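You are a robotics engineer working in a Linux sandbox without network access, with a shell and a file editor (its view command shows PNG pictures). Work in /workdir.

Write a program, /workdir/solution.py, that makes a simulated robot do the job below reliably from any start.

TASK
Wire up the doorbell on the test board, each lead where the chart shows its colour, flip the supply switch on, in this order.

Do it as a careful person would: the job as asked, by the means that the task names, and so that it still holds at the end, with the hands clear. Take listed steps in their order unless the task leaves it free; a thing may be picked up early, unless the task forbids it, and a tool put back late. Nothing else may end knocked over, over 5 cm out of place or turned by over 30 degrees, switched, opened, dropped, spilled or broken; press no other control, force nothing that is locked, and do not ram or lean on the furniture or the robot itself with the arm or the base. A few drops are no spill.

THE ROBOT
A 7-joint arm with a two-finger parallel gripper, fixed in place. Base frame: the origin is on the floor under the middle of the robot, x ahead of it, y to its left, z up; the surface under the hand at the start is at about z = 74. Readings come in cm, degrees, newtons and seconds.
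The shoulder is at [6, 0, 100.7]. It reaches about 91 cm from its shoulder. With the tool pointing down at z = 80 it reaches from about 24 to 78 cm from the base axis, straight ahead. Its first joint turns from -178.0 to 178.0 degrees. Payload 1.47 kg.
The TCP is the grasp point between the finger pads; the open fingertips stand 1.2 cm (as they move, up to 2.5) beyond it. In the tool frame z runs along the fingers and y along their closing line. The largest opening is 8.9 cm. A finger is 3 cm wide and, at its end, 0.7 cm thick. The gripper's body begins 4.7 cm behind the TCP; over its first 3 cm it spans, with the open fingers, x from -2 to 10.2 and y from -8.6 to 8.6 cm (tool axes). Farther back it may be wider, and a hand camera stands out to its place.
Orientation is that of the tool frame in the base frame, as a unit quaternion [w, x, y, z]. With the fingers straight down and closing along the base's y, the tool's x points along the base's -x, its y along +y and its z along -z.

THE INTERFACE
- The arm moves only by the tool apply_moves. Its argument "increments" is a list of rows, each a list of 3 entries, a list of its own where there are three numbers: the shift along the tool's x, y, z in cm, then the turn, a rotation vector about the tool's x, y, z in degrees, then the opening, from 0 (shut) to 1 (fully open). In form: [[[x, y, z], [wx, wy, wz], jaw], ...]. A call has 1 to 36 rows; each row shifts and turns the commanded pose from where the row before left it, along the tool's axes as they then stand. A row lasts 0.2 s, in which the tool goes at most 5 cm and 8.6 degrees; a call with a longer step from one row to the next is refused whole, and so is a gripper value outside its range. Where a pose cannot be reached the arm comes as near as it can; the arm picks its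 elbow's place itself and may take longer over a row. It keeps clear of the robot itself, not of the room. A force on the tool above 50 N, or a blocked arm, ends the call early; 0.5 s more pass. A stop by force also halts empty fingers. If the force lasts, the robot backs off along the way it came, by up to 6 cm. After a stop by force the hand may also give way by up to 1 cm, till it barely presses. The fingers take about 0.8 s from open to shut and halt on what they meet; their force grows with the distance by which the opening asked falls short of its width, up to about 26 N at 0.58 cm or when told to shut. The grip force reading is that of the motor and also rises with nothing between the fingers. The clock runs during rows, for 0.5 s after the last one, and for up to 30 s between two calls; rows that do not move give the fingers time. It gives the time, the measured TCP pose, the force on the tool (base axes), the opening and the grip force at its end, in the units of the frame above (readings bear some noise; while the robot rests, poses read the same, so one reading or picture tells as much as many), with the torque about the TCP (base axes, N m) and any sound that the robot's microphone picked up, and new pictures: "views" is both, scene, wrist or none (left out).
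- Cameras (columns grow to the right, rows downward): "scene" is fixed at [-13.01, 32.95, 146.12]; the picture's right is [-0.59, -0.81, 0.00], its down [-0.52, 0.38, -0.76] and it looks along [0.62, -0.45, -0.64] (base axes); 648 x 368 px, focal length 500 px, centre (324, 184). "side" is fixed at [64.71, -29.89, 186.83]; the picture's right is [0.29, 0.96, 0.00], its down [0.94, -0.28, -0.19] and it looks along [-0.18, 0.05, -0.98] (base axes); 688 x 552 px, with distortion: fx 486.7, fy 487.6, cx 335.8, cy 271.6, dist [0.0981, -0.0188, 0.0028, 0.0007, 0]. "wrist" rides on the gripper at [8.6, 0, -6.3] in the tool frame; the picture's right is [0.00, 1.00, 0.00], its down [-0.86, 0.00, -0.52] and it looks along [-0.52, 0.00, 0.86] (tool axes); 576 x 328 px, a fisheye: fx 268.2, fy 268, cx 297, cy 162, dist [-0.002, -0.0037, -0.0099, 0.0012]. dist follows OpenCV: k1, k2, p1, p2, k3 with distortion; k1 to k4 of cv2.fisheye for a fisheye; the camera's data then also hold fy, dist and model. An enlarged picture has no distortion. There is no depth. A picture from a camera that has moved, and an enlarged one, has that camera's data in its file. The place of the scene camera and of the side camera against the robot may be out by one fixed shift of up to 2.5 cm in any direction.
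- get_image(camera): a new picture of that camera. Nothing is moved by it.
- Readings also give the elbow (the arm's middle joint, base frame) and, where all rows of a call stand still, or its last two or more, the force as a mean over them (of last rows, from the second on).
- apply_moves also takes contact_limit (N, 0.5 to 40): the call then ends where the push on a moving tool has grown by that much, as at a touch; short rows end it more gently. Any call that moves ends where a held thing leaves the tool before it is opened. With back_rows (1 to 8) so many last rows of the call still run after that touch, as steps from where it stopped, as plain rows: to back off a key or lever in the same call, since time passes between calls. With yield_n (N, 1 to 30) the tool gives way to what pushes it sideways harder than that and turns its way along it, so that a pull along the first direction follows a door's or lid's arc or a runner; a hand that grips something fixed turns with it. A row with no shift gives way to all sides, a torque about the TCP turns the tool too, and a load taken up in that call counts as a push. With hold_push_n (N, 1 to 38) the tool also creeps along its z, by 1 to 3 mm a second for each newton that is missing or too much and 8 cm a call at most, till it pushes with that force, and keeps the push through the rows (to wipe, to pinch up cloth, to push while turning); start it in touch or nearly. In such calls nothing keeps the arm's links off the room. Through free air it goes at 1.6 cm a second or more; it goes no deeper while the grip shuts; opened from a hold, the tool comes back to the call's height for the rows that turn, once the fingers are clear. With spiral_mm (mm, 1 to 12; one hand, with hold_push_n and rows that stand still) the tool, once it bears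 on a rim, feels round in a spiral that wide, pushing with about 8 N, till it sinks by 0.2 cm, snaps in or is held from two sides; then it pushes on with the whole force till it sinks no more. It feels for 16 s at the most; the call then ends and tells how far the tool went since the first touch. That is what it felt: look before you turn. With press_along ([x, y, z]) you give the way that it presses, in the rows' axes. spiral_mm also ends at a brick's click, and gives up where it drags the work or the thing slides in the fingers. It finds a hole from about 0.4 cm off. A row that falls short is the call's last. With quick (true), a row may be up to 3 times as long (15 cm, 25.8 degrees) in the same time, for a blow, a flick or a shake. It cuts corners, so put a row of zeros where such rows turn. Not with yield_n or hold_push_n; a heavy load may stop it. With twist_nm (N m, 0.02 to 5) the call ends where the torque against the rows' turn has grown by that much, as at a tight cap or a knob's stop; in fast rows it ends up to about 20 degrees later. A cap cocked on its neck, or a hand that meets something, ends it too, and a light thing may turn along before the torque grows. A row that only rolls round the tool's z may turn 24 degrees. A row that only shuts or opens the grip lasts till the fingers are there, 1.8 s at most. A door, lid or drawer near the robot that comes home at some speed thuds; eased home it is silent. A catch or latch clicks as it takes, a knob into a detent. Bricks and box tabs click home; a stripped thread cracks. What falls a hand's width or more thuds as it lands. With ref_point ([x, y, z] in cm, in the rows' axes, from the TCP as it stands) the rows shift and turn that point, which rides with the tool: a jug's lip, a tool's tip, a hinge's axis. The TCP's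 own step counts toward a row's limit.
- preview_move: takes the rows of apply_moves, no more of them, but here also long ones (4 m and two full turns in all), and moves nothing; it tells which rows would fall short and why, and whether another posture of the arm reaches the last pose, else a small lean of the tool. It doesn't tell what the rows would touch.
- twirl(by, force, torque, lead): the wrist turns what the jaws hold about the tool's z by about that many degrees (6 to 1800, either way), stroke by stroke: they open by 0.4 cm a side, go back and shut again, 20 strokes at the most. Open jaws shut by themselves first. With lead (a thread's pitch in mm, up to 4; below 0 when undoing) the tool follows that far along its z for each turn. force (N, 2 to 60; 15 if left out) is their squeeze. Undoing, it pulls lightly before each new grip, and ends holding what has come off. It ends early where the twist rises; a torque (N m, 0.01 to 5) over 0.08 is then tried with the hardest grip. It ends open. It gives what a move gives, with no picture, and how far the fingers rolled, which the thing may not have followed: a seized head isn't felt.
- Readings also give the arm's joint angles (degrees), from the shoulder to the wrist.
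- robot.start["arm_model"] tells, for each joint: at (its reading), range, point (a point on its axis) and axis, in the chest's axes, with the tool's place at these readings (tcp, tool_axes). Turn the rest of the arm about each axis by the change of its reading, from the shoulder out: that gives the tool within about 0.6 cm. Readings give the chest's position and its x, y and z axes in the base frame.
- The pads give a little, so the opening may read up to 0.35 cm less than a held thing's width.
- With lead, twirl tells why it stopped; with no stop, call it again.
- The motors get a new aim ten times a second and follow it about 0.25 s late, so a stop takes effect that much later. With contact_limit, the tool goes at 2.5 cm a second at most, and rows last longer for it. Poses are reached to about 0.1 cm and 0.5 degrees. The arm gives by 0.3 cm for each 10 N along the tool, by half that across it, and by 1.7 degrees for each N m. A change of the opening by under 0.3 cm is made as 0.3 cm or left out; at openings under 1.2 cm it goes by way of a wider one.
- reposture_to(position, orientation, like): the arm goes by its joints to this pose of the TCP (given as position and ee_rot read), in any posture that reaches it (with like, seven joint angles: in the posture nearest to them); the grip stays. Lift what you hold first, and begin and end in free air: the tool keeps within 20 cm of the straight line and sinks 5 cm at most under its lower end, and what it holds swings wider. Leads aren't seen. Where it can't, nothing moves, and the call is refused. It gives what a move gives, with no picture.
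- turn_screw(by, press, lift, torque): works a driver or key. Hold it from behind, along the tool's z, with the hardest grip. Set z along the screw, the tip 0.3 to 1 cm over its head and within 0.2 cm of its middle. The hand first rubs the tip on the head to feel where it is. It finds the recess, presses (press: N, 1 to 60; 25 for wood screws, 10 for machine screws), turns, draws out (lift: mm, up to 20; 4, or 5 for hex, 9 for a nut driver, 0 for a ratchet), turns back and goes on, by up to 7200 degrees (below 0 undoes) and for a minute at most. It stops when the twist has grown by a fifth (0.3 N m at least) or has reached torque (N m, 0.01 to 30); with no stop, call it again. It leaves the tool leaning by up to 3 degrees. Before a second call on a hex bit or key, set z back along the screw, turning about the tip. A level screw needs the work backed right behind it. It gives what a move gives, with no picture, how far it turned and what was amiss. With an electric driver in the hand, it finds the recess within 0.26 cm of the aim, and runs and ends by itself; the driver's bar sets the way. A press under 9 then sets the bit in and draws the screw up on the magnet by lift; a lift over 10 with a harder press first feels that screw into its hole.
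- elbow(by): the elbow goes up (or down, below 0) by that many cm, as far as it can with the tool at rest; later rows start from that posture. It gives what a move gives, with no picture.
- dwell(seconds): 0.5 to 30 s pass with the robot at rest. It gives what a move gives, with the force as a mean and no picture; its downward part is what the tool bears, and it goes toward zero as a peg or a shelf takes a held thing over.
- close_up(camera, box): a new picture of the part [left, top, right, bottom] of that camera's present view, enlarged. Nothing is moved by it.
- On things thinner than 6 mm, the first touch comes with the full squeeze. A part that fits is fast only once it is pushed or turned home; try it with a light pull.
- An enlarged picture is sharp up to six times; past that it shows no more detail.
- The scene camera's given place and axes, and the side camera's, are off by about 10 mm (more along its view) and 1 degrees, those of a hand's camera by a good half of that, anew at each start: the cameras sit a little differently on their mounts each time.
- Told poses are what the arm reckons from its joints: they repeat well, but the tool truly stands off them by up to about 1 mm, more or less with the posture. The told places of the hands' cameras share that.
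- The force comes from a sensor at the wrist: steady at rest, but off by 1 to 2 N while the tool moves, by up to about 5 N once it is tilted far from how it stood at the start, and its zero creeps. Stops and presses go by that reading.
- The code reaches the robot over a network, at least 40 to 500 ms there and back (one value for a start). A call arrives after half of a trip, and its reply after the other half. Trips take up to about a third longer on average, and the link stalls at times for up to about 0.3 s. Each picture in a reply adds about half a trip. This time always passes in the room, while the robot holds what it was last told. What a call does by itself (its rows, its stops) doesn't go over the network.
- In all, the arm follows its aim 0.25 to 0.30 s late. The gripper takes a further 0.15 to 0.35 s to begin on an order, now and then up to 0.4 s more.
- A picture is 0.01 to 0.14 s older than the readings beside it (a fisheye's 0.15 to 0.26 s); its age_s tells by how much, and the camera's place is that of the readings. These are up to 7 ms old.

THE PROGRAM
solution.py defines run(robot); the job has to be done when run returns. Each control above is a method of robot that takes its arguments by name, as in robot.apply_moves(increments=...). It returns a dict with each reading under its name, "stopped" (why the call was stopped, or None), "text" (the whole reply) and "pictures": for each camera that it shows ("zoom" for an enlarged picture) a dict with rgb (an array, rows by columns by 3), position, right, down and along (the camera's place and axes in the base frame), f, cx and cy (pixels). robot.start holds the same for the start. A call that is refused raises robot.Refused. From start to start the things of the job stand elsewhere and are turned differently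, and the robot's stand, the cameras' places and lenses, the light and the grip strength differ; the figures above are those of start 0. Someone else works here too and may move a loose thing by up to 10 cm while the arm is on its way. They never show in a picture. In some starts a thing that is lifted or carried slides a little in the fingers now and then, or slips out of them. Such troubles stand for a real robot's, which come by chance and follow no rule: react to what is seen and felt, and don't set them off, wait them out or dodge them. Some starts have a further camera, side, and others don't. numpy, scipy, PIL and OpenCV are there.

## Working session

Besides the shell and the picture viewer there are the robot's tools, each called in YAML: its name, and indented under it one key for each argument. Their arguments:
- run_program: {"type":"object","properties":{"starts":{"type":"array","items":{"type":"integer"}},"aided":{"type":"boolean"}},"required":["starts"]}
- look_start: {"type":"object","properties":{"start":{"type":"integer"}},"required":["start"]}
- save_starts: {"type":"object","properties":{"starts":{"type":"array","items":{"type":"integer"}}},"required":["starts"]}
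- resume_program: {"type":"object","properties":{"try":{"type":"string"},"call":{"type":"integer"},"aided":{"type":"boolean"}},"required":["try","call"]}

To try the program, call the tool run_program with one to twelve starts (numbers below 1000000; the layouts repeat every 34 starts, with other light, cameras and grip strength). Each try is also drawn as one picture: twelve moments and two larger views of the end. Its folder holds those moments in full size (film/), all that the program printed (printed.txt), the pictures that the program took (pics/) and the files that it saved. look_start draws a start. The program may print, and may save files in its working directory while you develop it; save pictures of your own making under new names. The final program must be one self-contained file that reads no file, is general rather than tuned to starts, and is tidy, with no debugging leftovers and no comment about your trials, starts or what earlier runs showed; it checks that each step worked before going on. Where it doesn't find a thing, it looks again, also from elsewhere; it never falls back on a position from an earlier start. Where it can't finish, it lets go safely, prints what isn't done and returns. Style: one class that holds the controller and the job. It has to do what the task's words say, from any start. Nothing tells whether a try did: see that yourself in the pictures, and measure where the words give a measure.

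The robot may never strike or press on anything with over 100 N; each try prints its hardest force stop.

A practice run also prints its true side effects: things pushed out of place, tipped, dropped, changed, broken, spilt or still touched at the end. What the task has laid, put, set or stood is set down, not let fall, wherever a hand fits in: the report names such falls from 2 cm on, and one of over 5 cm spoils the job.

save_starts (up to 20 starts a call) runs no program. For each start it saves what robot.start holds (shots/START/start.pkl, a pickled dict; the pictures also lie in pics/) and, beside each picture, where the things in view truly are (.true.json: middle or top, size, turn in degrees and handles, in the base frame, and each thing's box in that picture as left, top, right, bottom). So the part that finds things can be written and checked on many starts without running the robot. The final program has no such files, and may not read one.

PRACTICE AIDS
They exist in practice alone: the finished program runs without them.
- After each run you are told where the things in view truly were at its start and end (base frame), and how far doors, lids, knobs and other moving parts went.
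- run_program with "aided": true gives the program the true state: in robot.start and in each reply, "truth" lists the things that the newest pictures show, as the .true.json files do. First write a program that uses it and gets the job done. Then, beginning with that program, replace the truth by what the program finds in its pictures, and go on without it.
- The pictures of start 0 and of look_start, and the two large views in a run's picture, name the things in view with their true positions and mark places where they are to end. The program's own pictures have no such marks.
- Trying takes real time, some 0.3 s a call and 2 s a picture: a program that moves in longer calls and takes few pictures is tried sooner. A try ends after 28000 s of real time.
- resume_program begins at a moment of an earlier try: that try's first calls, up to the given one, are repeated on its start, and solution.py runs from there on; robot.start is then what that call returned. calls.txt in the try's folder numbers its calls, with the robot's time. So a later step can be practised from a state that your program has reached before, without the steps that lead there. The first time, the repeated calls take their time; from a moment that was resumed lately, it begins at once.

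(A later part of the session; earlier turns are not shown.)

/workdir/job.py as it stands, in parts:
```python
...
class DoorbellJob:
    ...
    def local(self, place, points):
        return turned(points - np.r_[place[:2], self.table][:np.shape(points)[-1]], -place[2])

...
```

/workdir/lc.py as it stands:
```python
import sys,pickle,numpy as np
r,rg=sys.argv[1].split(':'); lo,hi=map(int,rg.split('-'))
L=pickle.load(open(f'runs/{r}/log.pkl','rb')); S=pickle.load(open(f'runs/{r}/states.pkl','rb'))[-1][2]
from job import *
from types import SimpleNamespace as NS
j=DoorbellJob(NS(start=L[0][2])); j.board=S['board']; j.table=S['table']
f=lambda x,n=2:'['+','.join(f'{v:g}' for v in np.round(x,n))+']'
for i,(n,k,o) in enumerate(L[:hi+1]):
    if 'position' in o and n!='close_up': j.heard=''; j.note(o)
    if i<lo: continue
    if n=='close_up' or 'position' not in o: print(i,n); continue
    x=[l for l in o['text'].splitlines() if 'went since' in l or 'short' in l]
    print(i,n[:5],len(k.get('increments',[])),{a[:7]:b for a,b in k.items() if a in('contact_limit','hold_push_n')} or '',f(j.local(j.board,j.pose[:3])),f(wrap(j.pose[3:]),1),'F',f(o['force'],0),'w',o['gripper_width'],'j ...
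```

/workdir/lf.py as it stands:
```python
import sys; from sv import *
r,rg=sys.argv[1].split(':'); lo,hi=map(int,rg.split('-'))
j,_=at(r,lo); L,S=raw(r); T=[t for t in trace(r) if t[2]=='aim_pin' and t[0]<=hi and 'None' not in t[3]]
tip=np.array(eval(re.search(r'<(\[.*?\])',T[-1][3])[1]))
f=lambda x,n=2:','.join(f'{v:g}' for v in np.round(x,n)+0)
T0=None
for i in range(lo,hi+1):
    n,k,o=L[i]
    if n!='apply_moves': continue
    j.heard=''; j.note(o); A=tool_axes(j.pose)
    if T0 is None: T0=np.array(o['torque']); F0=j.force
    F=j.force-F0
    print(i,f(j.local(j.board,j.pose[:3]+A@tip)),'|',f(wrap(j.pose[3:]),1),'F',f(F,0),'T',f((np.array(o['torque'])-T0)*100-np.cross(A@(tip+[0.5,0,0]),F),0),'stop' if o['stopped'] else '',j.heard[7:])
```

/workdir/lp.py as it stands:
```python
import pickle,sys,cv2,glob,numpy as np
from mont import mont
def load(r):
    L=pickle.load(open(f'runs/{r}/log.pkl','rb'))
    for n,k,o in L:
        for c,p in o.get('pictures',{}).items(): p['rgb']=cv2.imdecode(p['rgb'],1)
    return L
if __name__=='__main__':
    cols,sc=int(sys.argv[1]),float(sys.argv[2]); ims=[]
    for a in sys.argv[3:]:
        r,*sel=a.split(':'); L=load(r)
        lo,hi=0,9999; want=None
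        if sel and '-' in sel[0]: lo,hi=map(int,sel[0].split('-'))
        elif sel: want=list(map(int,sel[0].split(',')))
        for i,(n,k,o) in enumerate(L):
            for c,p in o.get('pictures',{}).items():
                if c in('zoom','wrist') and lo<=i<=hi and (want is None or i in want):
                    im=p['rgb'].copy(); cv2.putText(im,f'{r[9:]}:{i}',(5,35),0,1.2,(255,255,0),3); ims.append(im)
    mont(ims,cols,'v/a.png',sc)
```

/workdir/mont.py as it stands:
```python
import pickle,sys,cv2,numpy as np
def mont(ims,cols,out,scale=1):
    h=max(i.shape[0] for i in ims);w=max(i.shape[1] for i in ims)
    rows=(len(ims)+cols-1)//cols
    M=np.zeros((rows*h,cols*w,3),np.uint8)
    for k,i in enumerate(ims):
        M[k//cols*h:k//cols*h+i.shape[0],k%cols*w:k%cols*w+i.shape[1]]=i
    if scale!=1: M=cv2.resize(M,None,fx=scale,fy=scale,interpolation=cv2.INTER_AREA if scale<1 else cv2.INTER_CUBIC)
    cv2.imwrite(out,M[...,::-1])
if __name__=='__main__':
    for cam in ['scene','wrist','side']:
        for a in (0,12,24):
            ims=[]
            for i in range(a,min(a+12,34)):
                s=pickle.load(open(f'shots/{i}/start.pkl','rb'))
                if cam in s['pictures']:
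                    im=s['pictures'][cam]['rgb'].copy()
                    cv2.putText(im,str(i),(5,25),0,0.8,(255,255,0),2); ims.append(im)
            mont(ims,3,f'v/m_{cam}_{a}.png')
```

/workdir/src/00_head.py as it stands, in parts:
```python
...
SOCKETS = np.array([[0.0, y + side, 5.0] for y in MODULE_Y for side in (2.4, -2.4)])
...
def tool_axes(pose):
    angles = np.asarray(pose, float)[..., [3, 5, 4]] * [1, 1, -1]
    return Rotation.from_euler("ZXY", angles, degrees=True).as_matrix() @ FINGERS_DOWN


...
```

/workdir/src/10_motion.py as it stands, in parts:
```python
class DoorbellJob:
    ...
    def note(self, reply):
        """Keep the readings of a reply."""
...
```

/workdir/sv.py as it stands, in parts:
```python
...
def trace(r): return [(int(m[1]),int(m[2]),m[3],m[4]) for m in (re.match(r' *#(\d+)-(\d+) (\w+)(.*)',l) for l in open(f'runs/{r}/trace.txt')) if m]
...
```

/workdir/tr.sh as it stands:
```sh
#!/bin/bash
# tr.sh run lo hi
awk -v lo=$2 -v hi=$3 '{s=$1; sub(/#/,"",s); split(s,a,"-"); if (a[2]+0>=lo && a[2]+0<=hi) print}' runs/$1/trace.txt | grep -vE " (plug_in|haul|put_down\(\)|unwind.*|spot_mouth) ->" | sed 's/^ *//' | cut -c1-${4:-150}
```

run_program:
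  starts: [37,39,41,43,44,45,46,51,56,59,60,65]

```text
start 37: the program ran to its end; ended at 849 s after 436 calls; force stops 0; side effects: none; picture: runs/014_start37/film.png
truly, at the start (base frame, cm): patch lead middle [53.9, 34.5, 74.3]; banana plug middle [66.9, 39.3, 74.6], turned -82.0 degrees; banana plug middle [67.0, 33.5, 74.7], turned -76.0 degrees; patch lead middle [63.9, 27.0, 74.4]; banana plug middle [77.3, 26.9, 74.6], turned -103.0 degrees; banana plug middle [76.0, 20.7, 74.6], turned -106.0 degrees; patch lead middle [45.1, -36.4, 74.3]; banana plug middle [58.6, -35.8, 74.6], turned -101.0 degrees; banana plug middle [57.5, -41.9, 74.6], turned -101.0 degrees; patch lead middle [66.9, -42.4, 74.3]; banana plug middle [78.8, -35.4, 74.6], turned -79.0 degrees; banana plug middle [80.0, -41.5, 74.6], turned -79.0 degrees; supply switch middle [61.7, 0.7, 84.0], turned to -26.0 degrees (shut -26.0, open 26.0)
truly, at the end (base frame, cm): patch lead middle [44.6, 5.1, 77.6]; banana plug middle [56.3, 8.7, 79.0], turned -90.0 degrees; banana plug middle [56.3, 2.1, 79.0], turned -90.0 degrees; patch lead middle [45.8, 2.6, 77.7]; banana plug middle [56.3, -9.3, 79.0], turned -90.0 degrees; banana plug middle [56.3, 13.5, 79.0], turned 112.0 degrees; patch lead middle [44.0, -11.7, 76.4]; banana plug middle [56.3, -2.7, 79.0], turned -90.0 degrees; banana plug middle [56.3, -20.7, 79.0], turned -90.0 degrees; patch lead middle [43.7, -21.0, 76.5]; banana plug middle [56.3, -14.1, 79.0], turned -90.0 degrees; banana plug middle [56.3, -25.5, 79.0], turned -90.0 degrees; supply switch middle [61.7, -1.3, 84.0], turned to 25.9 degrees (shut -26.0, open 26.0)
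truly, parts that move: supply switch turns from -26 (shut) to 26 (open) degrees: -26 at the start, -26 to 25.9 on the way, 25.9 at the end
The doorbell is wired as charted and the supply is on.
redP redP yelH0 yelP yelP blaP blaP bluP bluH9 bluP (0.02,0.02) (-0.04,0.04) (0.02,0.04) (0.06,0.06) | real 698

start 39: the program ran to its end; ended at 841 s after 449 calls; force stops 0; side effects: none; picture: runs/014_start39/film.png
truly, at the start (base frame, cm): patch lead middle [42.8, 42.7, 74.3]; banana plug middle [56.3, 41.5, 74.6], turned -109.0 degrees; banana plug middle [54.3, 35.6, 74.6], turned -109.0 degrees; patch lead middle [34.6, 20.2, 74.3]; banana plug middle [46.3, 27.1, 74.6], turned -73.0 degrees; banana plug middle [48.2, 21.2, 74.6], turned -73.0 degrees; patch lead middle [58.9, -20.8, 78.9]; banana plug middle [69.6, -21.9, 74.6], turned -104.0 degrees; banana plug middle [68.1, -28.0, 74.6], turned -104.0 degrees; patch lead middle [43.0, -39.7, 74.3]; banana plug middle [55.3, -45.5, 74.6], turned -128.0 degrees; banana plug middle [51.5, -50.4, 74.6], turned -128.0 degrees; supply switch middle [51.8, 0.7, 84.0], turned to -26.0 degrees (shut -26.0, open 26.0)
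truly, at the end (base frame, cm): patch lead middle [33.4, 5.3, 76.3]; banana plug middle [46.3, 8.7, 79.0], turned -90.0 degrees; banana plug middle [46.3, 2.1, 79.0], turned -90.0 degrees; patch lead middle [36.8, 2.0, 76.7]; banana plug middle [46.3, -9.3, 79.0], turned -90.0 degrees; banana plug middle [46.3, 13.5, 79.0], turned -90.0 degrees; patch lead middle [38.2, -11.8, 77.2]; banana plug middle [46.3, -2.7, 79.0], turned -90.0 degrees; banana plug middle [46.3, -20.7, 79.0], turned 142.0 degrees; patch lead middle [33.7, -18.4, 76.3]; banana plug middle [46.3, -14.1, 79.0], turned -90.0 degrees; banana plug middle [46.3, -25.5, 79.0], turned -90.0 degrees; supply switch middle [51.8, -1.3, 84.0], turned to 25.9 degrees (shut -26.0, open 26.0); wiring chart middle [80.8, 6.3, 87.3], turned -79.0 degrees
truly, parts that move: supply switch turns from -26 (shut) to 26 (open) degrees: -26 at the start, -26 to 25.9 on the way, 25.9 at the end
The doorbell is wired as charted and the supply is on.
redP bluP bluP yelP yelP (carry@258) redH18! (take@273) redH7! redH10 redP blaP blaP (-0.02,-0.06) (-0.08,0.04) (-0.04,0.00) (0.00,0.00) | real 670

start 41: the program ran to its end; ended at 884 s after 453 calls; force stops 0; side effects: none; picture: runs/014_start41/film.png
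truly, at the start (base frame, cm): patch lead middle [70.2, 26.3, 74.3]; banana plug middle [83.7, 27.4, 74.6], turned -99.0 degrees; banana plug middle [82.8, 21.3, 74.6], turned -99.0 degrees; patch lead middle [54.6, 26.8, 74.3]; banana plug middle [68.1, 27.7, 74.7], turned -99.0 degrees; banana plug middle [67.1, 21.6, 74.6], turned -99.0 degrees; patch lead middle [64.2, -32.6, 74.3]; banana plug middle [78.1, -31.4, 74.6], turned -118.0 degrees; banana plug middle [75.2, -36.8, 74.6], turned -118.0 degrees; patch lead middle [59.3, -51.0, 74.3]; banana plug middle [70.3, -43.1, 74.6], turned -68.0 degrees; banana plug middle [72.6, -48.9, 74.6], turned -68.0 degrees; supply switch middle [66.8, 0.7, 84.0], turned to -26.0 degrees (shut -26.0, open 26.0)
truly, at the end (base frame, cm): patch lead middle [48.4, 5.4, 76.3]; banana plug middle [61.3, 8.7, 79.0], turned -90.0 degrees; banana plug middle [61.3, 2.1, 79.0], turned -90.0 degrees; patch lead middle [51.8, 2.0, 76.7]; banana plug middle [61.3, -9.3, 79.0], turned -90.0 degrees; banana plug middle [61.3, 13.5, 79.0], turned -90.0 degrees; patch lead middle [58.2, -10.9, 78.7]; banana plug middle [61.3, -20.7, 79.0], turned -89.0 degrees; banana plug middle [61.3, -2.7, 79.0], turned -90.0 degrees; patch lead middle [48.6, -19.8, 76.3]; banana plug middle [61.3, -14.1, 79.0], turned -90.0 degrees; banana plug middle [61.3, -25.5, 79.0], turned -90.0 degrees; supply switch middle [66.8, -1.3, 84.0], turned to 25.9 degrees (shut -26.0, open 26.0)
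truly, parts that move: supply switch turns from -26 (shut) to 26 (open) degrees: -26 at the start, -26 to 25.9 on the way, 25.9 at the end
The doorbell is wired as charted and the supply is on.
redH0 redP redP yelH0 yelP yelP bluP bluP blaH0 (feel_in@358) blaP blaP (-0.02,-0.08) (-0.06,-0.02) (0.00,0.04) (0.08,0.08) | real 695

start 43: the program ran to its end; ended at 856 s after 467 calls; force stops 0; side effects: none; picture: runs/014_start43/film.png
truly, at the start (base frame, cm): patch lead middle [53.1, 45.6, 74.3]; banana plug middle [66.2, 49.2, 74.6], turned -88.0 degrees; banana plug middle [66.4, 43.0, 74.6], turned -88.0 degrees; patch lead middle [73.9, 30.0, 74.3]; banana plug middle [85.5, 30.2, 74.6], turned -79.0 degrees; banana plug middle [86.6, 24.1, 74.6], turned -79.0 degrees; patch lead middle [54.9, -27.6, 74.3]; banana plug middle [68.3, -25.4, 74.6], turned -94.0 degrees; banana plug middle [67.9, -31.6, 74.6], turned -94.0 degrees; patch lead middle [48.2, -46.4, 74.3]; banana plug middle [59.2, -38.5, 74.6], turned -68.0 degrees; banana plug middle [61.6, -44.2, 74.6], turned -68.0 degrees; supply switch middle [66.8, 10.7, 84.0], turned to -26.0 degrees (shut -26.0, open 26.0)
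truly, at the end (base frame, cm): patch lead middle [48.4, 15.2, 76.3]; banana plug middle [61.3, 18.7, 79.0], turned -90.0 degrees; banana plug middle [61.3, 12.1, 79.0], turned -90.0 degrees; patch lead middle [50.5, 11.7, 78.2]; banana plug middle [61.3, 0.7, 79.0], turned -90.0 degrees; banana plug middle [61.3, 23.5, 79.0], turned 90.0 degrees; patch lead middle [50.7, -1.5, 76.7]; banana plug middle [61.3, -10.7, 79.0], turned -90.0 degrees; banana plug middle [61.3, 7.3, 79.0], turned -90.0 degrees; patch lead middle [48.6, -9.8, 76.4]; banana plug middle [61.3, -4.1, 79.0], turned -90.0 degrees; banana plug middle [61.3, -15.5, 79.0], turned -90.0 degrees; supply switch middle [66.8, 8.7, 84.0], turned to 25.9 degrees (shut -26.0, open 26.0)
truly, parts that move: supply switch turns from -26 (shut) to 26 (open) degrees: -26 at the start, -26 to 25.9 on the way, 25.9 at the end
The doorbell is wired as charted and the supply is on.
redP redP yelP yelP blaH0 blaP blaP bluH17 bluP bluH5 bluP (0.02,-0.04) (-0.06,0.00) (-0.02,-0.02) (0.02,0.02) | real 654

start 44: the program ran to its end; ended at 989 s after 487 calls; force stops 0; side effects: none; picture: runs/014_start44/film.png
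truly, at the start (base frame, cm): patch lead middle [64.5, 45.8, 74.3]; banana plug middle [78.0, 44.1, 74.6], turned -111.0 degrees; banana plug middle [75.8, 38.3, 74.6], turned -111.0 degrees; patch lead middle [47.5, 33.1, 74.3]; banana plug middle [61.1, 33.8, 74.6], turned -101.0 degrees; banana plug middle [59.9, 27.7, 74.6], turned -101.0 degrees; patch lead middle [51.8, -31.7, 74.5]; banana plug middle [64.5, -26.9, 74.6], turned -75.0 degrees; banana plug middle [63.9, -28.6, 74.8], turned -72.0 degrees; patch lead middle [55.8, -37.6, 74.3]; banana plug middle [69.0, -39.6, 74.6], turned -113.0 degrees; banana plug middle [66.4, -46.7, 74.6], turned -120.0 degrees; supply switch middle [61.7, 5.7, 84.0], turned to -26.0 degrees (shut -26.0, open 26.0)
truly, at the end (base frame, cm): patch lead middle [43.4, 10.4, 76.3]; banana plug middle [56.3, 13.7, 79.0], turned -90.0 degrees; banana plug middle [56.3, 7.1, 79.0], turned -90.0 degrees; patch lead middle [46.7, 7.0, 76.9]; banana plug middle [56.3, -4.3, 79.0], turned -90.0 degrees; banana plug middle [56.3, 18.5, 79.0], turned -90.0 degrees; patch lead middle [44.9, -7.8, 77.4]; banana plug middle [56.3, -15.7, 79.0], turned 92.0 degrees; banana plug middle [56.3, 2.3, 79.0], turned -90.0 degrees; patch lead middle [45.0, -13.4, 76.7]; banana plug middle [56.3, -20.5, 79.0], turned -90.0 degrees; banana plug middle [56.3, -9.1, 79.0], turned -90.0 degrees; supply switch middle [61.7, 3.7, 84.0], turned to 25.9 degrees (shut -26.0, open 26.0)
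truly, parts that move: supply switch turns from -26 (shut) to 26 (open) degrees: -26 at the start, -26 to 25.9 on the way, 25.9 at the end
The doorbell is wired as charted and the supply is on.
yelH0 yelP yelH4 yelP redH6 redP (carry@208) redH5! redP (feel_in@293) bluP bluP blaH0 blaP blaP (-0.02,-0.08) (-0.08,-0.02) (0.00,0.00) (0.02,0.04) | real 752

start 45: the program ran to its end; ended at 1130 s after 526 calls; force stops 0; side effects: none; picture: runs/014_start45/film.png
truly, at the start (base frame, cm): patch lead middle [57.2, 20.8, 74.3]; banana plug middle [69.5, 25.9, 74.6], turned -88.0 degrees; banana plug middle [70.8, 19.8, 74.7], turned -81.0 degrees; patch lead middle [58.7, 16.9, 74.4]; banana plug middle [72.7, 13.7, 74.6], turned -117.0 degrees; banana plug middle [68.4, 8.6, 74.6], turned -108.0 degrees; patch lead middle [49.9, -47.4, 74.3]; banana plug middle [63.3, -45.4, 74.6], turned -95.0 degrees; banana plug middle [62.8, -51.6, 74.6], turned -95.0 degrees; patch lead middle [44.3, -69.1, 74.3]; banana plug middle [54.4, -60.0, 74.6], turned -61.0 degrees; banana plug middle [57.4, -65.4, 74.6], turned -61.0 degrees; supply switch middle [56.8, -9.3, 84.0], turned to -26.0 degrees (shut -26.0, open 26.0)
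truly, at the end (base frame, cm): patch lead middle [41.1, -7.8, 76.7]; banana plug middle [51.3, -7.9, 79.0], turned -90.0 degrees; banana plug middle [51.3, -1.3, 79.0], turned -90.0 degrees; patch lead middle [40.2, -6.1, 76.4]; banana plug middle [51.3, 3.5, 79.0], turned -90.0 degrees; banana plug middle [51.3, -19.3, 79.0], turned -90.0 degrees; patch lead middle [39.3, -22.8, 76.2]; banana plug middle [51.3, -12.7, 79.0], turned -90.0 degrees; banana plug middle [51.3, -30.7, 79.0], turned -90.0 degrees; patch lead middle [38.6, -30.5, 76.4]; banana plug middle [51.3, -24.1, 79.0], turned -90.0 degrees; banana plug middle [51.3, -35.5, 79.0], turned -90.0 degrees; supply switch middle [56.8, -11.3, 84.0], turned to 25.9 degrees (shut -26.0, open 26.0)
truly, parts that move: supply switch turns from -26 (shut) to 26 (open) degrees: -26 at the start, -26 to 25.9 on the way, 25.9 at the end
The doorbell is wired as charted and the supply is on.
redH0 redP redH6 redP yelH0 yelP yelP bluP blaP bluH14 (take@358) blaH18! bluH17 blaP bluH11 bluH0 bluP (0.12,0.08) (0.02,0.10) (0.06,0.08) (0.02,0.04) | real 880

start 46: the program ran to its end; ended at 862 s after 457 calls; force stops 0; side effects: none; picture: runs/014_start46/film.png
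truly, at the start (base frame, cm): patch lead middle [47.8, 45.9, 74.3]; banana plug middle [61.1, 48.4, 74.6], turned -93.0 degrees; banana plug middle [60.8, 42.2, 74.6], turned -93.0 degrees; patch lead middle [66.5, 26.5, 74.3]; banana plug middle [76.7, 32.8, 74.6], turned -51.0 degrees; banana plug middle [80.5, 27.9, 74.6], turned -51.0 degrees; patch lead middle [56.8, -33.6, 74.3]; banana plug middle [69.6, -29.1, 74.6], turned -76.0 degrees; banana plug middle [69.9, -32.9, 74.6], turned -78.0 degrees; patch lead middle [65.9, -41.5, 74.3]; banana plug middle [79.5, -42.0, 74.6], turned -103.0 degrees; banana plug middle [77.8, -48.0, 74.6], turned -106.0 degrees; supply switch middle [66.7, 5.7, 84.0], turned to -26.0 degrees (shut -26.0, open 26.0)
truly, at the end (base frame, cm): patch lead middle [48.6, 9.3, 76.1]; banana plug middle [61.3, 13.7, 79.0], turned -90.0 degrees; banana plug middle [61.3, 7.1, 79.0], turned -90.0 degrees; patch lead middle [50.1, 6.9, 76.9]; banana plug middle [61.3, -4.3, 79.0], turned -90.0 degrees; banana plug middle [61.3, 18.5, 79.0], turned 90.0 degrees; patch lead middle [50.7, -6.5, 76.7]; banana plug middle [61.3, -15.7, 79.0], turned -90.0 degrees; banana plug middle [61.3, 2.3, 79.0], turned -90.0 degrees; patch lead middle [48.6, -14.5, 76.4]; banana plug middle [61.3, -9.1, 79.0], turned -90.0 degrees; banana plug middle [61.3, -20.5, 79.0], turned -90.0 degrees; supply switch middle [66.7, 3.7, 84.0], turned to 25.9 degrees (shut -26.0, open 26.0)
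truly, parts that move: supply switch turns from -26 (shut) to 26 (open) degrees: -26 at the start, -26 to 25.9 on the way, 25.9 at the end
The doorbell is wired as charted and the supply is on.
blaP blaP bluH0 bluP bluH19 bluP redP redP yelH11 yelP yelP (-0.04,-0.12) (-0.08,-0.04) (-0.02,0.00) (0.04,0.06) | real 660

start 51: the program ran to its end; ended at 986 s after 506 calls; force stops 0; side effects: none; picture: runs/014_start51/film.png
truly, at the start (base frame, cm): patch lead middle [42.9, 23.5, 74.3]; banana plug middle [55.8, 27.6, 74.6], turned -86.0 degrees; banana plug middle [56.3, 21.4, 74.6], turned -86.0 degrees; patch lead middle [55.7, 24.8, 74.4]; banana plug middle [69.2, 25.7, 74.6], turned -103.0 degrees; banana plug middle [67.8, 19.7, 74.6], turned -103.0 degrees; patch lead middle [54.5, -40.9, 74.3]; banana plug middle [68.0, -39.9, 74.6], turned -99.0 degrees; banana plug middle [67.1, -46.0, 74.6], turned -99.0 degrees; patch lead middle [67.0, -43.6, 74.3]; banana plug middle [80.8, -41.2, 74.6], turned -109.0 degrees; banana plug middle [78.8, -47.0, 74.6], turned -109.0 degrees; supply switch middle [61.7, -4.3, 84.0], turned to -26.0 degrees (shut -26.0, open 26.0)
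truly, at the end (base frame, cm): patch lead middle [43.4, 0.0, 76.4]; banana plug middle [56.3, 3.7, 79.0], turned -90.0 degrees; banana plug middle [56.3, -2.9, 79.0], turned -90.0 degrees; patch lead middle [44.6, -2.4, 76.6]; banana plug middle [56.3, 8.5, 79.0], turned -90.0 degrees; banana plug middle [56.3, -14.3, 79.0], turned -90.0 degrees; patch lead middle [46.1, -16.4, 76.7]; banana plug middle [56.3, -25.7, 79.0], turned -90.0 degrees; banana plug middle [56.3, -7.7, 79.0], turned -90.0 degrees; patch lead middle [47.9, -22.5, 78.0]; banana plug middle [56.3, -30.5, 79.0], turned -90.0 degrees; banana plug middle [56.3, -19.1, 79.0], turned -90.0 degrees; supply switch middle [61.7, -6.3, 84.0], turned to 25.9 degrees (shut -26.0, open 26.0)
truly, parts that move: supply switch turns from -26 (shut) to 26 (open) degrees: -26 at the start, -26 to 25.9 on the way, 25.9 at the end
The doorbell is wired as charted and the supply is on.
redH11 yelH0 (feel_in@93) redP redP yelP (take@200) yelH8! (take@213) yelH9! (carry@229) yelH9! yelP bluP bluH6 bluP blaH6 blaP blaP (0.00,-0.04) (-0.04,0.02) (-0.02,0.04) (0.00,0.00) | real 760

start 56: the program ran to its end; ended at 746 s after 403 calls; force stops 0; side effects: none; picture: runs/014_start56/film.png
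truly, at the start (base frame, cm): patch lead middle [41.5, 53.1, 74.3]; banana plug middle [54.8, 50.8, 74.6], turned -113.0 degrees; banana plug middle [52.4, 45.1, 74.6], turned -113.0 degrees; patch lead middle [40.7, 39.6, 74.3]; banana plug middle [54.2, 38.7, 74.6], turned -107.0 degrees; banana plug middle [52.4, 32.8, 74.6], turned -107.0 degrees; patch lead middle [56.1, -23.2, 74.3]; banana plug middle [66.5, -15.7, 74.6], turned -119.0 degrees; banana plug middle [63.5, -21.1, 74.6], turned -119.0 degrees; patch lead middle [49.0, -39.5, 74.3]; banana plug middle [62.3, -36.6, 74.6], turned -91.0 degrees; banana plug middle [62.1, -42.8, 74.6], turned -91.0 degrees; supply switch middle [51.7, 10.7, 84.0], turned to -26.0 degrees (shut -26.0, open 26.0)
truly, at the end (base frame, cm): patch lead middle [33.4, 14.9, 76.4]; banana plug middle [46.3, 18.7, 79.0], turned -90.0 degrees; banana plug middle [46.3, 12.1, 79.0], turned -90.0 degrees; patch lead middle [36.9, 14.0, 76.1]; banana plug middle [46.3, 0.7, 79.0], turned -90.0 degrees; banana plug middle [46.3, 23.5, 79.0], turned -90.0 degrees; patch lead middle [37.1, -6.6, 76.6]; banana plug middle [46.3, 7.3, 79.0], turned -90.0 degrees; banana plug middle [46.3, -10.7, 79.0], turned -90.0 degrees; patch lead middle [33.6, -10.2, 76.3]; banana plug middle [46.3, -4.1, 79.0], turned -90.0 degrees; banana plug middle [46.3, -15.5, 79.0], turned -90.0 degrees; supply switch middle [51.7, 8.7, 84.0], turned to 25.9 degrees (shut -26.0, open 26.0); wiring chart middle [78.8, 11.8, 87.3], turned -70.0 degrees
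truly, parts that move: supply switch turns from -26 (shut) to 26 (open) degrees: -26 at the start, -26 to 25.9 on the way, 25.9 at the end
The doorbell is wired as charted and the supply is on.
redP redP yelP yelP bluP bluP blaP blaP (-0.04,-0.10) (-0.06,0.00) (0.00,0.00) (-0.02,-0.02) | real 603

start 59: the program ran to its end; ended at 937 s after 487 calls; force stops 0; side effects: none; picture: runs/014_start59/film.png
truly, at the start (base frame, cm): patch lead middle [48.1, 42.8, 74.3]; banana plug middle [61.7, 42.8, 74.6], turned -103.0 degrees; banana plug middle [60.3, 36.8, 74.6], turned -103.0 degrees; patch lead middle [55.5, 31.0, 74.3]; banana plug middle [68.9, 29.0, 74.6], turned -112.0 degrees; banana plug middle [66.6, 23.3, 74.6], turned -112.0 degrees; patch lead middle [63.1, -32.2, 74.3]; banana plug middle [75.4, -27.6, 74.6], turned -124.0 degrees; banana plug middle [71.9, -32.8, 74.7], turned -124.0 degrees; patch lead middle [66.8, -43.9, 74.3]; banana plug middle [79.4, -38.8, 74.6], turned -81.0 degrees; banana plug middle [80.4, -44.9, 74.6], turned -81.0 degrees; supply switch middle [61.8, 0.7, 84.0], turned to -26.0 degrees (shut -26.0, open 26.0)
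truly, at the end (base frame, cm): patch lead middle [43.4, 5.2, 76.4]; banana plug middle [56.3, 8.7, 79.0], turned -90.0 degrees; banana plug middle [56.3, 2.1, 79.0], turned -90.0 degrees; patch lead middle [44.6, 2.3, 76.5]; banana plug middle [56.3, 13.5, 79.0], turned -90.0 degrees; banana plug middle [56.3, -9.3, 79.0], turned -90.0 degrees; patch lead middle [45.4, -10.0, 77.2]; banana plug middle [56.3, -20.7, 79.0], turned 90.0 degrees; banana plug middle [56.3, -2.7, 79.0], turned -90.0 degrees; patch lead middle [43.6, -20.1, 76.4]; banana plug middle [56.3, -14.1, 79.0], turned -90.0 degrees; banana plug middle [56.3, -25.5, 79.0], turned -90.0 degrees; supply switch middle [61.8, -1.3, 84.0], turned to 25.9 degrees (shut -26.0, open 26.0)
truly, parts that move: supply switch turns from -26 (shut) to 26 (open) degrees: -26 at the start, -26 to 25.9 on the way, 25.9 at the end
The doorbell is wired as charted and the supply is on.
(feel_in@49) bluP bluH6 bluP blaP blaP redH0 redP (aim_pin@316) redP! redP yelH0 yelP yelP (0.02,-0.02) (-0.04,0.00) (-0.02,0.00) (-0.02,-0.02) | real 734

start 60: the program ran to its end; ended at 795 s after 443 calls; force stops 0; side effects: none; picture: runs/014_start60/film.png
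truly, at the start (base frame, cm): patch lead middle [45.8, 34.3, 74.3]; banana plug middle [54.7, 44.6, 74.6], turned -54.0 degrees; banana plug middle [58.3, 39.6, 74.6], turned -54.0 degrees; patch lead middle [66.0, 20.5, 78.2]; banana plug middle [77.4, 23.0, 74.6], turned -91.0 degrees; banana plug middle [77.3, 16.8, 74.6], turned -91.0 degrees; patch lead middle [51.6, -30.5, 74.3]; banana plug middle [64.9, -28.1, 74.6], turned -93.0 degrees; banana plug middle [64.6, -34.3, 74.6], turned -93.0 degrees; patch lead middle [51.2, -50.9, 74.3]; banana plug middle [61.0, -41.6, 74.6], turned -60.0 degrees; banana plug middle [64.1, -46.9, 74.6], turned -60.0 degrees; supply switch middle [61.8, 5.7, 84.0], turned to -26.0 degrees (shut -26.0, open 26.0)
truly, at the end (base frame, cm): patch lead middle [43.4, 10.3, 76.3]; banana plug middle [56.3, 13.7, 79.0], turned -90.0 degrees; banana plug middle [56.3, 7.1, 79.0], turned -90.0 degrees; patch lead middle [45.2, 8.8, 77.7]; banana plug middle [56.3, 18.5, 79.0], turned -90.0 degrees; banana plug middle [56.3, -4.3, 79.0], turned -134.0 degrees; patch lead middle [45.7, -6.3, 77.1]; banana plug middle [56.3, -15.7, 79.0], turned -90.0 degrees; banana plug middle [56.3, 2.3, 79.0], turned -90.0 degrees; patch lead middle [43.6, -14.8, 76.4]; banana plug middle [56.3, -9.1, 79.0], turned -90.0 degrees; banana plug middle [56.3, -20.5, 79.0], turned -90.0 degrees; supply switch middle [61.8, 3.7, 84.0], turned to 25.9 degrees (shut -26.0, open 26.0)
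truly, parts that move: supply switch turns from -26 (shut) to 26 (open) degrees: -26 at the start, -26 to 25.9 on the way, 25.9 at the end
The doorbell is wired as charted and the supply is on.
bluH0 blaP blaP bluP bluH10 bluP redP redP (feel_in@359) yelP yelP (-0.06,-0.04) (-0.06,0.00) (0.04,0.04) (0.02,0.02) | real 623

start 65: the program ran to its end; ended at 1044 s after 476 calls; force stops 0; side effects: none; picture: runs/014_start65/film.png
truly, at the start (base frame, cm): patch lead middle [58.9, 37.9, 74.3]; banana plug middle [70.5, 45.0, 74.6], turned -71.0 degrees; banana plug middle [72.4, 39.2, 74.6], turned -71.0 degrees; patch lead middle [56.1, 33.2, 74.3]; banana plug middle [69.5, 34.8, 74.7], turned -99.0 degrees; banana plug middle [68.8, 28.6, 74.6], turned -97.0 degrees; patch lead middle [62.4, -27.1, 74.7]; banana plug middle [73.3, -18.6, 74.6], turned -81.0 degrees; banana plug middle [74.3, -24.7, 74.6], turned -81.0 degrees; patch lead middle [60.8, -40.0, 74.3]; banana plug middle [74.0, -36.9, 74.6], turned -90.0 degrees; banana plug middle [74.0, -43.1, 74.6], turned -90.0 degrees; supply switch middle [61.7, 5.7, 84.0], turned to -26.0 degrees (shut -26.0, open 26.0)
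truly, at the end (base frame, cm): patch lead middle [50.0, 12.2, 77.2]; banana plug middle [56.3, 13.7, 79.0], turned -90.0 degrees; banana plug middle [56.3, 7.1, 79.0], turned -90.0 degrees; patch lead middle [45.4, 7.2, 75.8]; banana plug middle [56.3, 18.5, 79.0], turned -90.0 degrees; banana plug middle [56.3, -4.3, 79.0], turned -90.0 degrees; patch lead middle [44.5, -6.5, 77.0]; banana plug middle [56.3, -15.7, 79.0], turned 90.0 degrees; banana plug middle [56.3, 2.3, 79.0], turned -90.0 degrees; patch lead middle [43.6, -15.1, 76.4]; banana plug middle [56.3, -9.1, 79.0], turned -90.0 degrees; banana plug middle [56.3, -20.5, 79.0], turned -90.0 degrees; supply switch middle [61.7, 3.7, 84.0], turned to 25.9 degrees (shut -26.0, open 26.0)
truly, parts that move: supply switch turns from -26 (shut) to 26 (open) degrees: -26 at the start, -26 to 25.9 on the way, 25.9 at the end
The doorbell is wired as charted and the supply is on.
bluP blaP (feel_in@151) blaP bluH0 bluP redP (take@289) redH0! (carry@304) redH0! redP yelH0 yelP yelP (-0.02,-0.06) (-0.08,-0.04) (0.00,0.00) (-0.12,-0.02) | real 745
```

```bash
cd /workdir && cp -r src src_v2 && cat > ends.py <<'E'
import glob,cv2,sys
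from mont import mont
ims=[]
for r in sorted(glob.glob('runs/'+sys.argv[1])):
    im=cv2.imread(sorted(glob.glob(r+'/film/*.png'))[-1])[18:-18,:,::-1].copy(); cv2.putText(im,r[14:],(5,25),0,0.8,(255,255,0),2); ims.append(im)
mont(ims,3,'v/a.png',float(sys.argv[2]) if len(sys.argv)>2 else 1)
E
python3 ends.py '014*' 0.9; for a in 41:350-358 44:284-293 51:85-93 59:41-49 60:350-359 65:143-151; do echo == $a; python3 lf.py 014_start$a | tail -n 5; done; ./tr.sh 014_start59 308 318; python3 lc.py 014_start59:311-317 50
```

```text
== 41:350-358
354 -0.01,8.16,4.85 | 0.3,-1.3,0 F 0,0,0 T 2,-5,0  
355 0.09,8.13,4.88 | 0.3,-1.4,0 F -4,0,2 T 5,-2,0  
356 0.09,8.13,4.88 | 0.3,-1,-0.1 F -7,0,3 T 2,-3,0  
357 0.1,8.13,4.89 | 0.3,-1.3,-0.1 F -12,0,5 T 2,1,-1  
358 0.11,8.13,4.9 | 0.3,-1.1,-0.1 F -2,0,2 T 6,0,0  
== 44:284-293
289 0.05,-3.33,4.9 | 0.1,-0.9,-0.1 F 0,1,0 T -9,2,-2  
290 0.08,-3.31,4.9 | 0,-1.1,-0.2 F -4,0,2 T -7,1,-3  
291 0.08,-3.31,4.9 | 0.1,-1.4,-0.1 F -9,1,4 T -8,-1,-3  
292 0.09,-3.3,4.9 | 0,-1.5,0 F -12,-1,4 T -6,3,-1  
293 0.23,-3.3,4.99 | -0.1,-1,0.2 F 0,0,3 T -3,-11,-1  
== 51:85-93
89 1.23,3.29,4.93 | -0.5,-3.2,0.2 F -8,-1,-1 T 0,-6,1  
90 1.34,3.29,4.94 | -0.2,-2.6,0 F -8,0,-4 T -2,0,0  
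91 1.37,3.28,4.94 | -0.3,-2.7,0 F -11,0,-2 T 2,4,0  
92 1.38,3.29,4.94 | -0.3,-3,0 F -15,-1,-3 T 2,-5,1  
93 1.39,3.28,4.94 | -0.5,-2.4,-0.2 F 4,-2,-6 T 5,1,7  
== 59:41-49
45 -0.06,-3.29,4.89 | 0.1,-1.4,-0.1 F 0,0,0 T 6,6,-1  
46 0.12,-3.3,4.88 | 0.2,-1.5,-0.1 F -3,0,2 T -3,2,-3  
47 0.12,-3.3,4.87 | 0.2,-1.7,-0.1 F -7,0,3 T -2,0,-2  
48 0.13,-3.31,4.89 | 0.1,-1.6,-0.2 F -11,0,3 T -1,-1,-2  
49 0.19,-3.31,4.98 | 0.1,-1.4,-0.2 F -1,0,2 T -2,-5,-2  
== 60:350-359
355 1.09,-8.08,4.95 | -0.1,-2.8,0.5 F -16,1,4 T 0,-6,4  
356 1.2,-8.09,4.94 | 0.2,-2.4,0.3 F -16,0,1 T 12,-9,2  
357 1.33,-8.08,4.95 | 0.2,-1.8,0.5 F -17,1,2 T 3,-6,1  
358 1.35,-8.1,4.95 | 0.1,-1.9,0.3 F -20,0,3 T 4,-5,1  
359 1.35,-8.09,4.96 | 0.1,-1.5,0.2 F -3,0,-1 T 0,3,3  
== 65:143-151
147 1.19,14.69,5.01 | 0.5,-2.5,0.1 F -12,-1,2 T -2,-4,-1  
148 1.21,14.69,5.02 | 0.5,-2.7,0 F -15,-2,2 T -3,-6,1  
149 1.21,14.69,5 | 0.3,-3,0 F -18,-1,2 T -5,-11,-4  
150 1.22,14.69,5 | 0.2,-2.9,-0.2 F -21,-1,3 T -3,-9,2  
151 1.22,14.69,5 | -0.1,-2.5,0.1 F -5,0,0 T -6,-5,4  
#309-308 spot_pin -> <[-5.22,-0,1.96] 3.7> w1.33
#299-308 pick_plug -> <[-5.22,-0,1.96] 3.7> w1.33
#309-311 carry -> True w1.33
#315-314 spot_pin -> None w1.33
#312-316 aim_pin -> None w1.33
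#312-316 push_in -> False w1.33
311 apply 7 {'contact': 6.0} [-7.99,-14.69,8.91] [0.3,0.2,-0.1] F [-1,-0,0] w 1.33 j7 120 el 122  
312 apply 3 {'contact': 6.0} [-6.71,-14.74,7.87] [-0.2,-3.4,-0] F [-1,-0,0] w 1.33 j7 123 el 120  
313 dwell 0  [-6.71,-14.74,7.87] [-0.2,-3.4,-0] F [-1,-0,0] w 1.33 j7 123 el 120  
314 close_up
315 apply 4  [-6.29,-14.72,6.73] [-0.2,-3.4,-0] F [-1,-0,1] w 1.33 j7 123 el 119  
316 apply 34 {'contact': 3.5} [-3.68,-14.73,6.57] [-0.2,-3.4,-0] F [-1,0,0] w 1.33 j7 125 el 118  
317 apply 2 {'contact': 6.0} [-3.66,-14.71,8.98] [-0.2,-3.4,0.1] F [-1,0,-0] w 1.33 j7 126 el 119  
```

View /workdir/v/a.png

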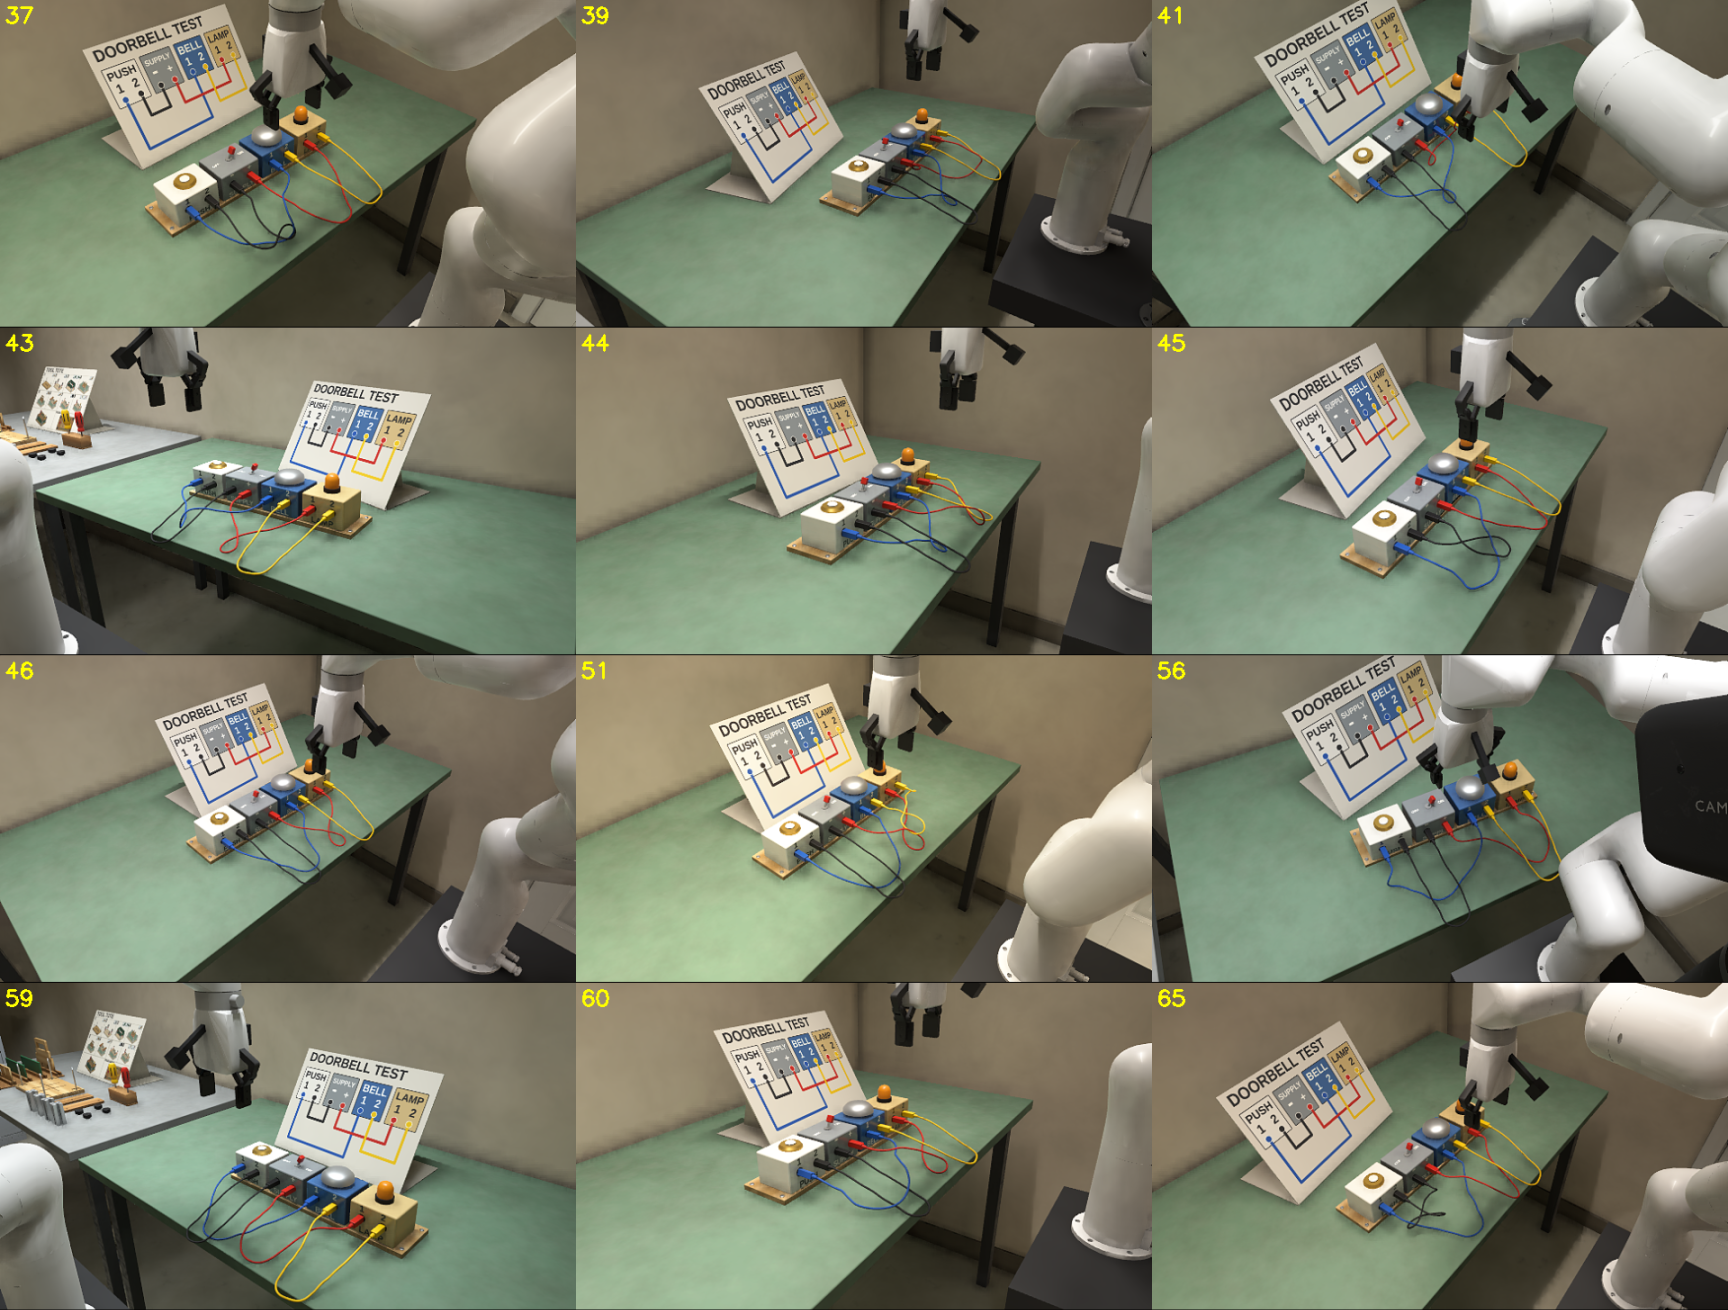

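```bash
cd /workdir && cat > ins2.py <<'E'
import sys,glob; from sv import *
A=[]
for r in sorted(glob.glob('runs/'+sys.argv[1])):
    r=r[5:]; T=trace(r); L,S=raw(r)
    for i,t in enumerate(T):
        if t[2]=='aim_pin' and 'None' not in t[3]:
            m=re.search(r'<(\[.*?\]) (.*?)>',t[3]); tip=np.array(eval(m[1])); pitch=float(m[2])
            mo=np.array(eval(re.search(r'\[.*?\]',T[i-1][3])[0])); sp=re.search(r'\[.*?\]',T[i-2][3]); sp=np.array(eval(sp[0])) if sp else tip
            f=T[i+1]; j,_=at(r,t[1]); F0,T0=j.force,j.torque; rows=[]
            for c in range(t[1],f[1]):
                j.note(L[c][2]); R=tool_axes(j.pose); F=j.force-F0
                rows.append([*j.local(j.board,j.pose[:3]+R@tip),j.pose[4]+pitch,*F,(j.torque-T0-np.cross(R@(tip+[.5,0,0]),F))[1]])
            rows=np.array(rows); k=np.abs(SOCKETS[:,1]-rows[0,1]).argmin(); rows[:,:3]-=SOCKETS[k]+mo
            inn=rows[(rows[:,0]>0.6)&(rows[:,4]>-9)]; deep=rows[(rows[:,0]>0.9)]
            if len(inn) and len(deep): A.append([rows[0,1],rows[0,2],inn[:,1].mean(),inn[:,2].mean(),tip[2]-sp[2],pitch,deep[:,3].mean(),deep[:,7].mean(),-rows[rows[:,0]<rows[-1,0]-0.15,4].min() if 'True' in f[3] else 99,len(rows),rows[-1,0],deep[:,6].mean()])
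A=np.array(A); np.set_printoptions(precision=2,suppress=True,linewidth=150)
print('y0 z0 y_in z_in touch_dz pitch resid_tilt Ty peak steps enddepth Fz',len(A)); print(np.percentile(A,[2,16,50,84,98],axis=0))
print(A[A[:,5]>1.8][:,5:9])
E
python3 ins2.py '014*'; python3 lf.py 014_start51:76-104 | cut -c1-70; python3 lp.py 6 0.5 014_start59:301,308,314 014_start39:249,252,267 014_start65:283,286,295,298 014_start44:199,202
```

```text
y0 z0 y_in z_in touch_dz pitch resid_tilt Ty peak steps enddepth Fz 96
[[-0.09 -0.1  -0.03 -0.02 -0.17 -1.33 -2.13 -4.76 12.57 15.    1.38 -0.94]
 [-0.03 -0.04 -0.01 -0.   -0.01  0.1  -0.97 -2.95 13.42 15.    1.78 -0.46]
 [ 0.01  0.01  0.01  0.02  0.03  0.8  -0.01 -2.02 14.6  16.    1.8   0.19]
 [ 0.05  0.05  0.03  0.05  0.06  1.74  0.93 -0.61 18.54 16.    1.82  0.59]
 [ 0.1   0.1   0.06  0.06  0.09  6.34  1.5   1.06 99.   17.    1.83  1.15]]
[[ 3.5   0.41 -2.71 14.1 ]
 [ 3.5   0.36 -3.5  13.7 ]
 [ 8.    0.05 -7.5  22.9 ]
 [ 3.6  -0.21 -2.55 13.6 ]
 [ 1.9  -0.62 -1.73 16.6 ]
 [ 2.1   1.41 -1.13 14.6 ]
 [ 5.    1.26 -1.34 13.2 ]
 [ 2.8  -0.17 -5.26 13.  ]
 [ 3.    2.07 -1.41 13.1 ]
 [ 6.7  -1.2  -2.93 22.7 ]
 [ 6.3   0.84 -2.9  13.9 ]
 [ 2.8   0.28 -0.54 13.1 ]
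 [ 4.   -1.69 -4.7  21.8 ]
 [ 4.9   1.48 -0.25 14.1 ]]
76 -0.19,3.23,5.01 | -0.3,-2.1,-0.2 F 0,0,0 T 0,0,0  
77 -0.03,3.21,5 | -0.3,-2.1,-0.2 F 0,0,0 T -8,0,-1  
78 0.21,3.25,4.98 | -0.3,-2.1,-0.2 F 0,0,0 T -2,-2,0  
79 0.36,3.27,4.96 | -0.2,-2.1,-0.1 F -2,2,1 T -4,2,1  
80 0.54,3.28,4.98 | -0.2,-2.2,-0.1 F -3,1,2 T -3,3,2  
81 0.57,3.29,4.98 | -0.2,-2.5,-0.1 F -4,1,1 T -2,4,2  
82 0.87,3.27,4.97 | -0.2,-2.7,-0.1 F -2,1,1 T -7,7,0  
83 1.02,3.28,4.95 | -0.2,-2.9,-0.1 F -2,0,0 T -3,3,1  
84 1.08,3.26,4.96 | -0.2,-3.2,0 F -6,1,2 T -6,-10,-1  
85 1.09,3.26,4.97 | -0.2,-3,-0.1 F -11,1,4 T -2,-3,0  
86 1.11,3.26,4.97 | -0.3,-3,0.2 F -13,1,2 T -8,-4,-1  
87 1.22,3.28,4.95 | -0.5,-2.6,0.1 F -13,0,2 T -2,1,0  
88 1.23,3.28,4.94 | -0.5,-3,0.1 F -17,0,3 T -5,-3,1  
89 1.23,3.29,4.93 | -0.5,-3.2,0.2 F -19,0,2 T -3,-9,1  
90 1.34,3.29,4.94 | -0.2,-2.6,0 F -19,1,0 T -4,-3,0  
91 1.37,3.28,4.94 | -0.3,-2.7,0 F -22,1,1 T 0,1,0  
92 1.38,3.29,4.94 | -0.3,-3,0 F -26,0,1 T -1,-9,1  
93 1.39,3.28,4.94 | -0.5,-2.4,-0.2 F -7,-1,-2 T 3,-2,7  
94 1.4,3.28,4.95 | -0.3,-2.3,-0.2 F 0,0,0 T -4,9,-1  
95 1.52,3.39,5.21 | 0.2,0.8,0.2 F 1,0,1 T -5,13,-1  
96 1.49,3.3,5.18 | 0,0.8,0 F 0,-1,0 T -5,13,-5  
97 1.49,3.3,5.17 | -0.1,0.6,0 F -5,-3,3 T -2,9,1  
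98 1.49,3.3,5.17 | 0.2,0.5,0.3 F -8,-1,3 T -10,13,-2  
99 1.5,3.3,5.18 | 0.3,0.3,0.3 F -10,-1,4 T -5,17,-1  
100 1.54,3.3,5.17 | 0.5,-0.1,0.2 F -13,-2,2 T -7,10,-1  
101 1.95,3.3,5.19 | 0.6,0,0.3 F -8,-1,-1 T -1,11,0  snap
102 1.96,3.31,5.2 | 1,-0.1,0.1 F -11,-1,0 T -2,4,-8  
103 1.96,3.3,5.2 | 0.7,0.2,0.2 F -16,-2,2 T 0,6,-4  
104 1.96,3.31,5.21 | 0.9,0.3,0.2 F -5,-1,0 T -7,9,-7  
```

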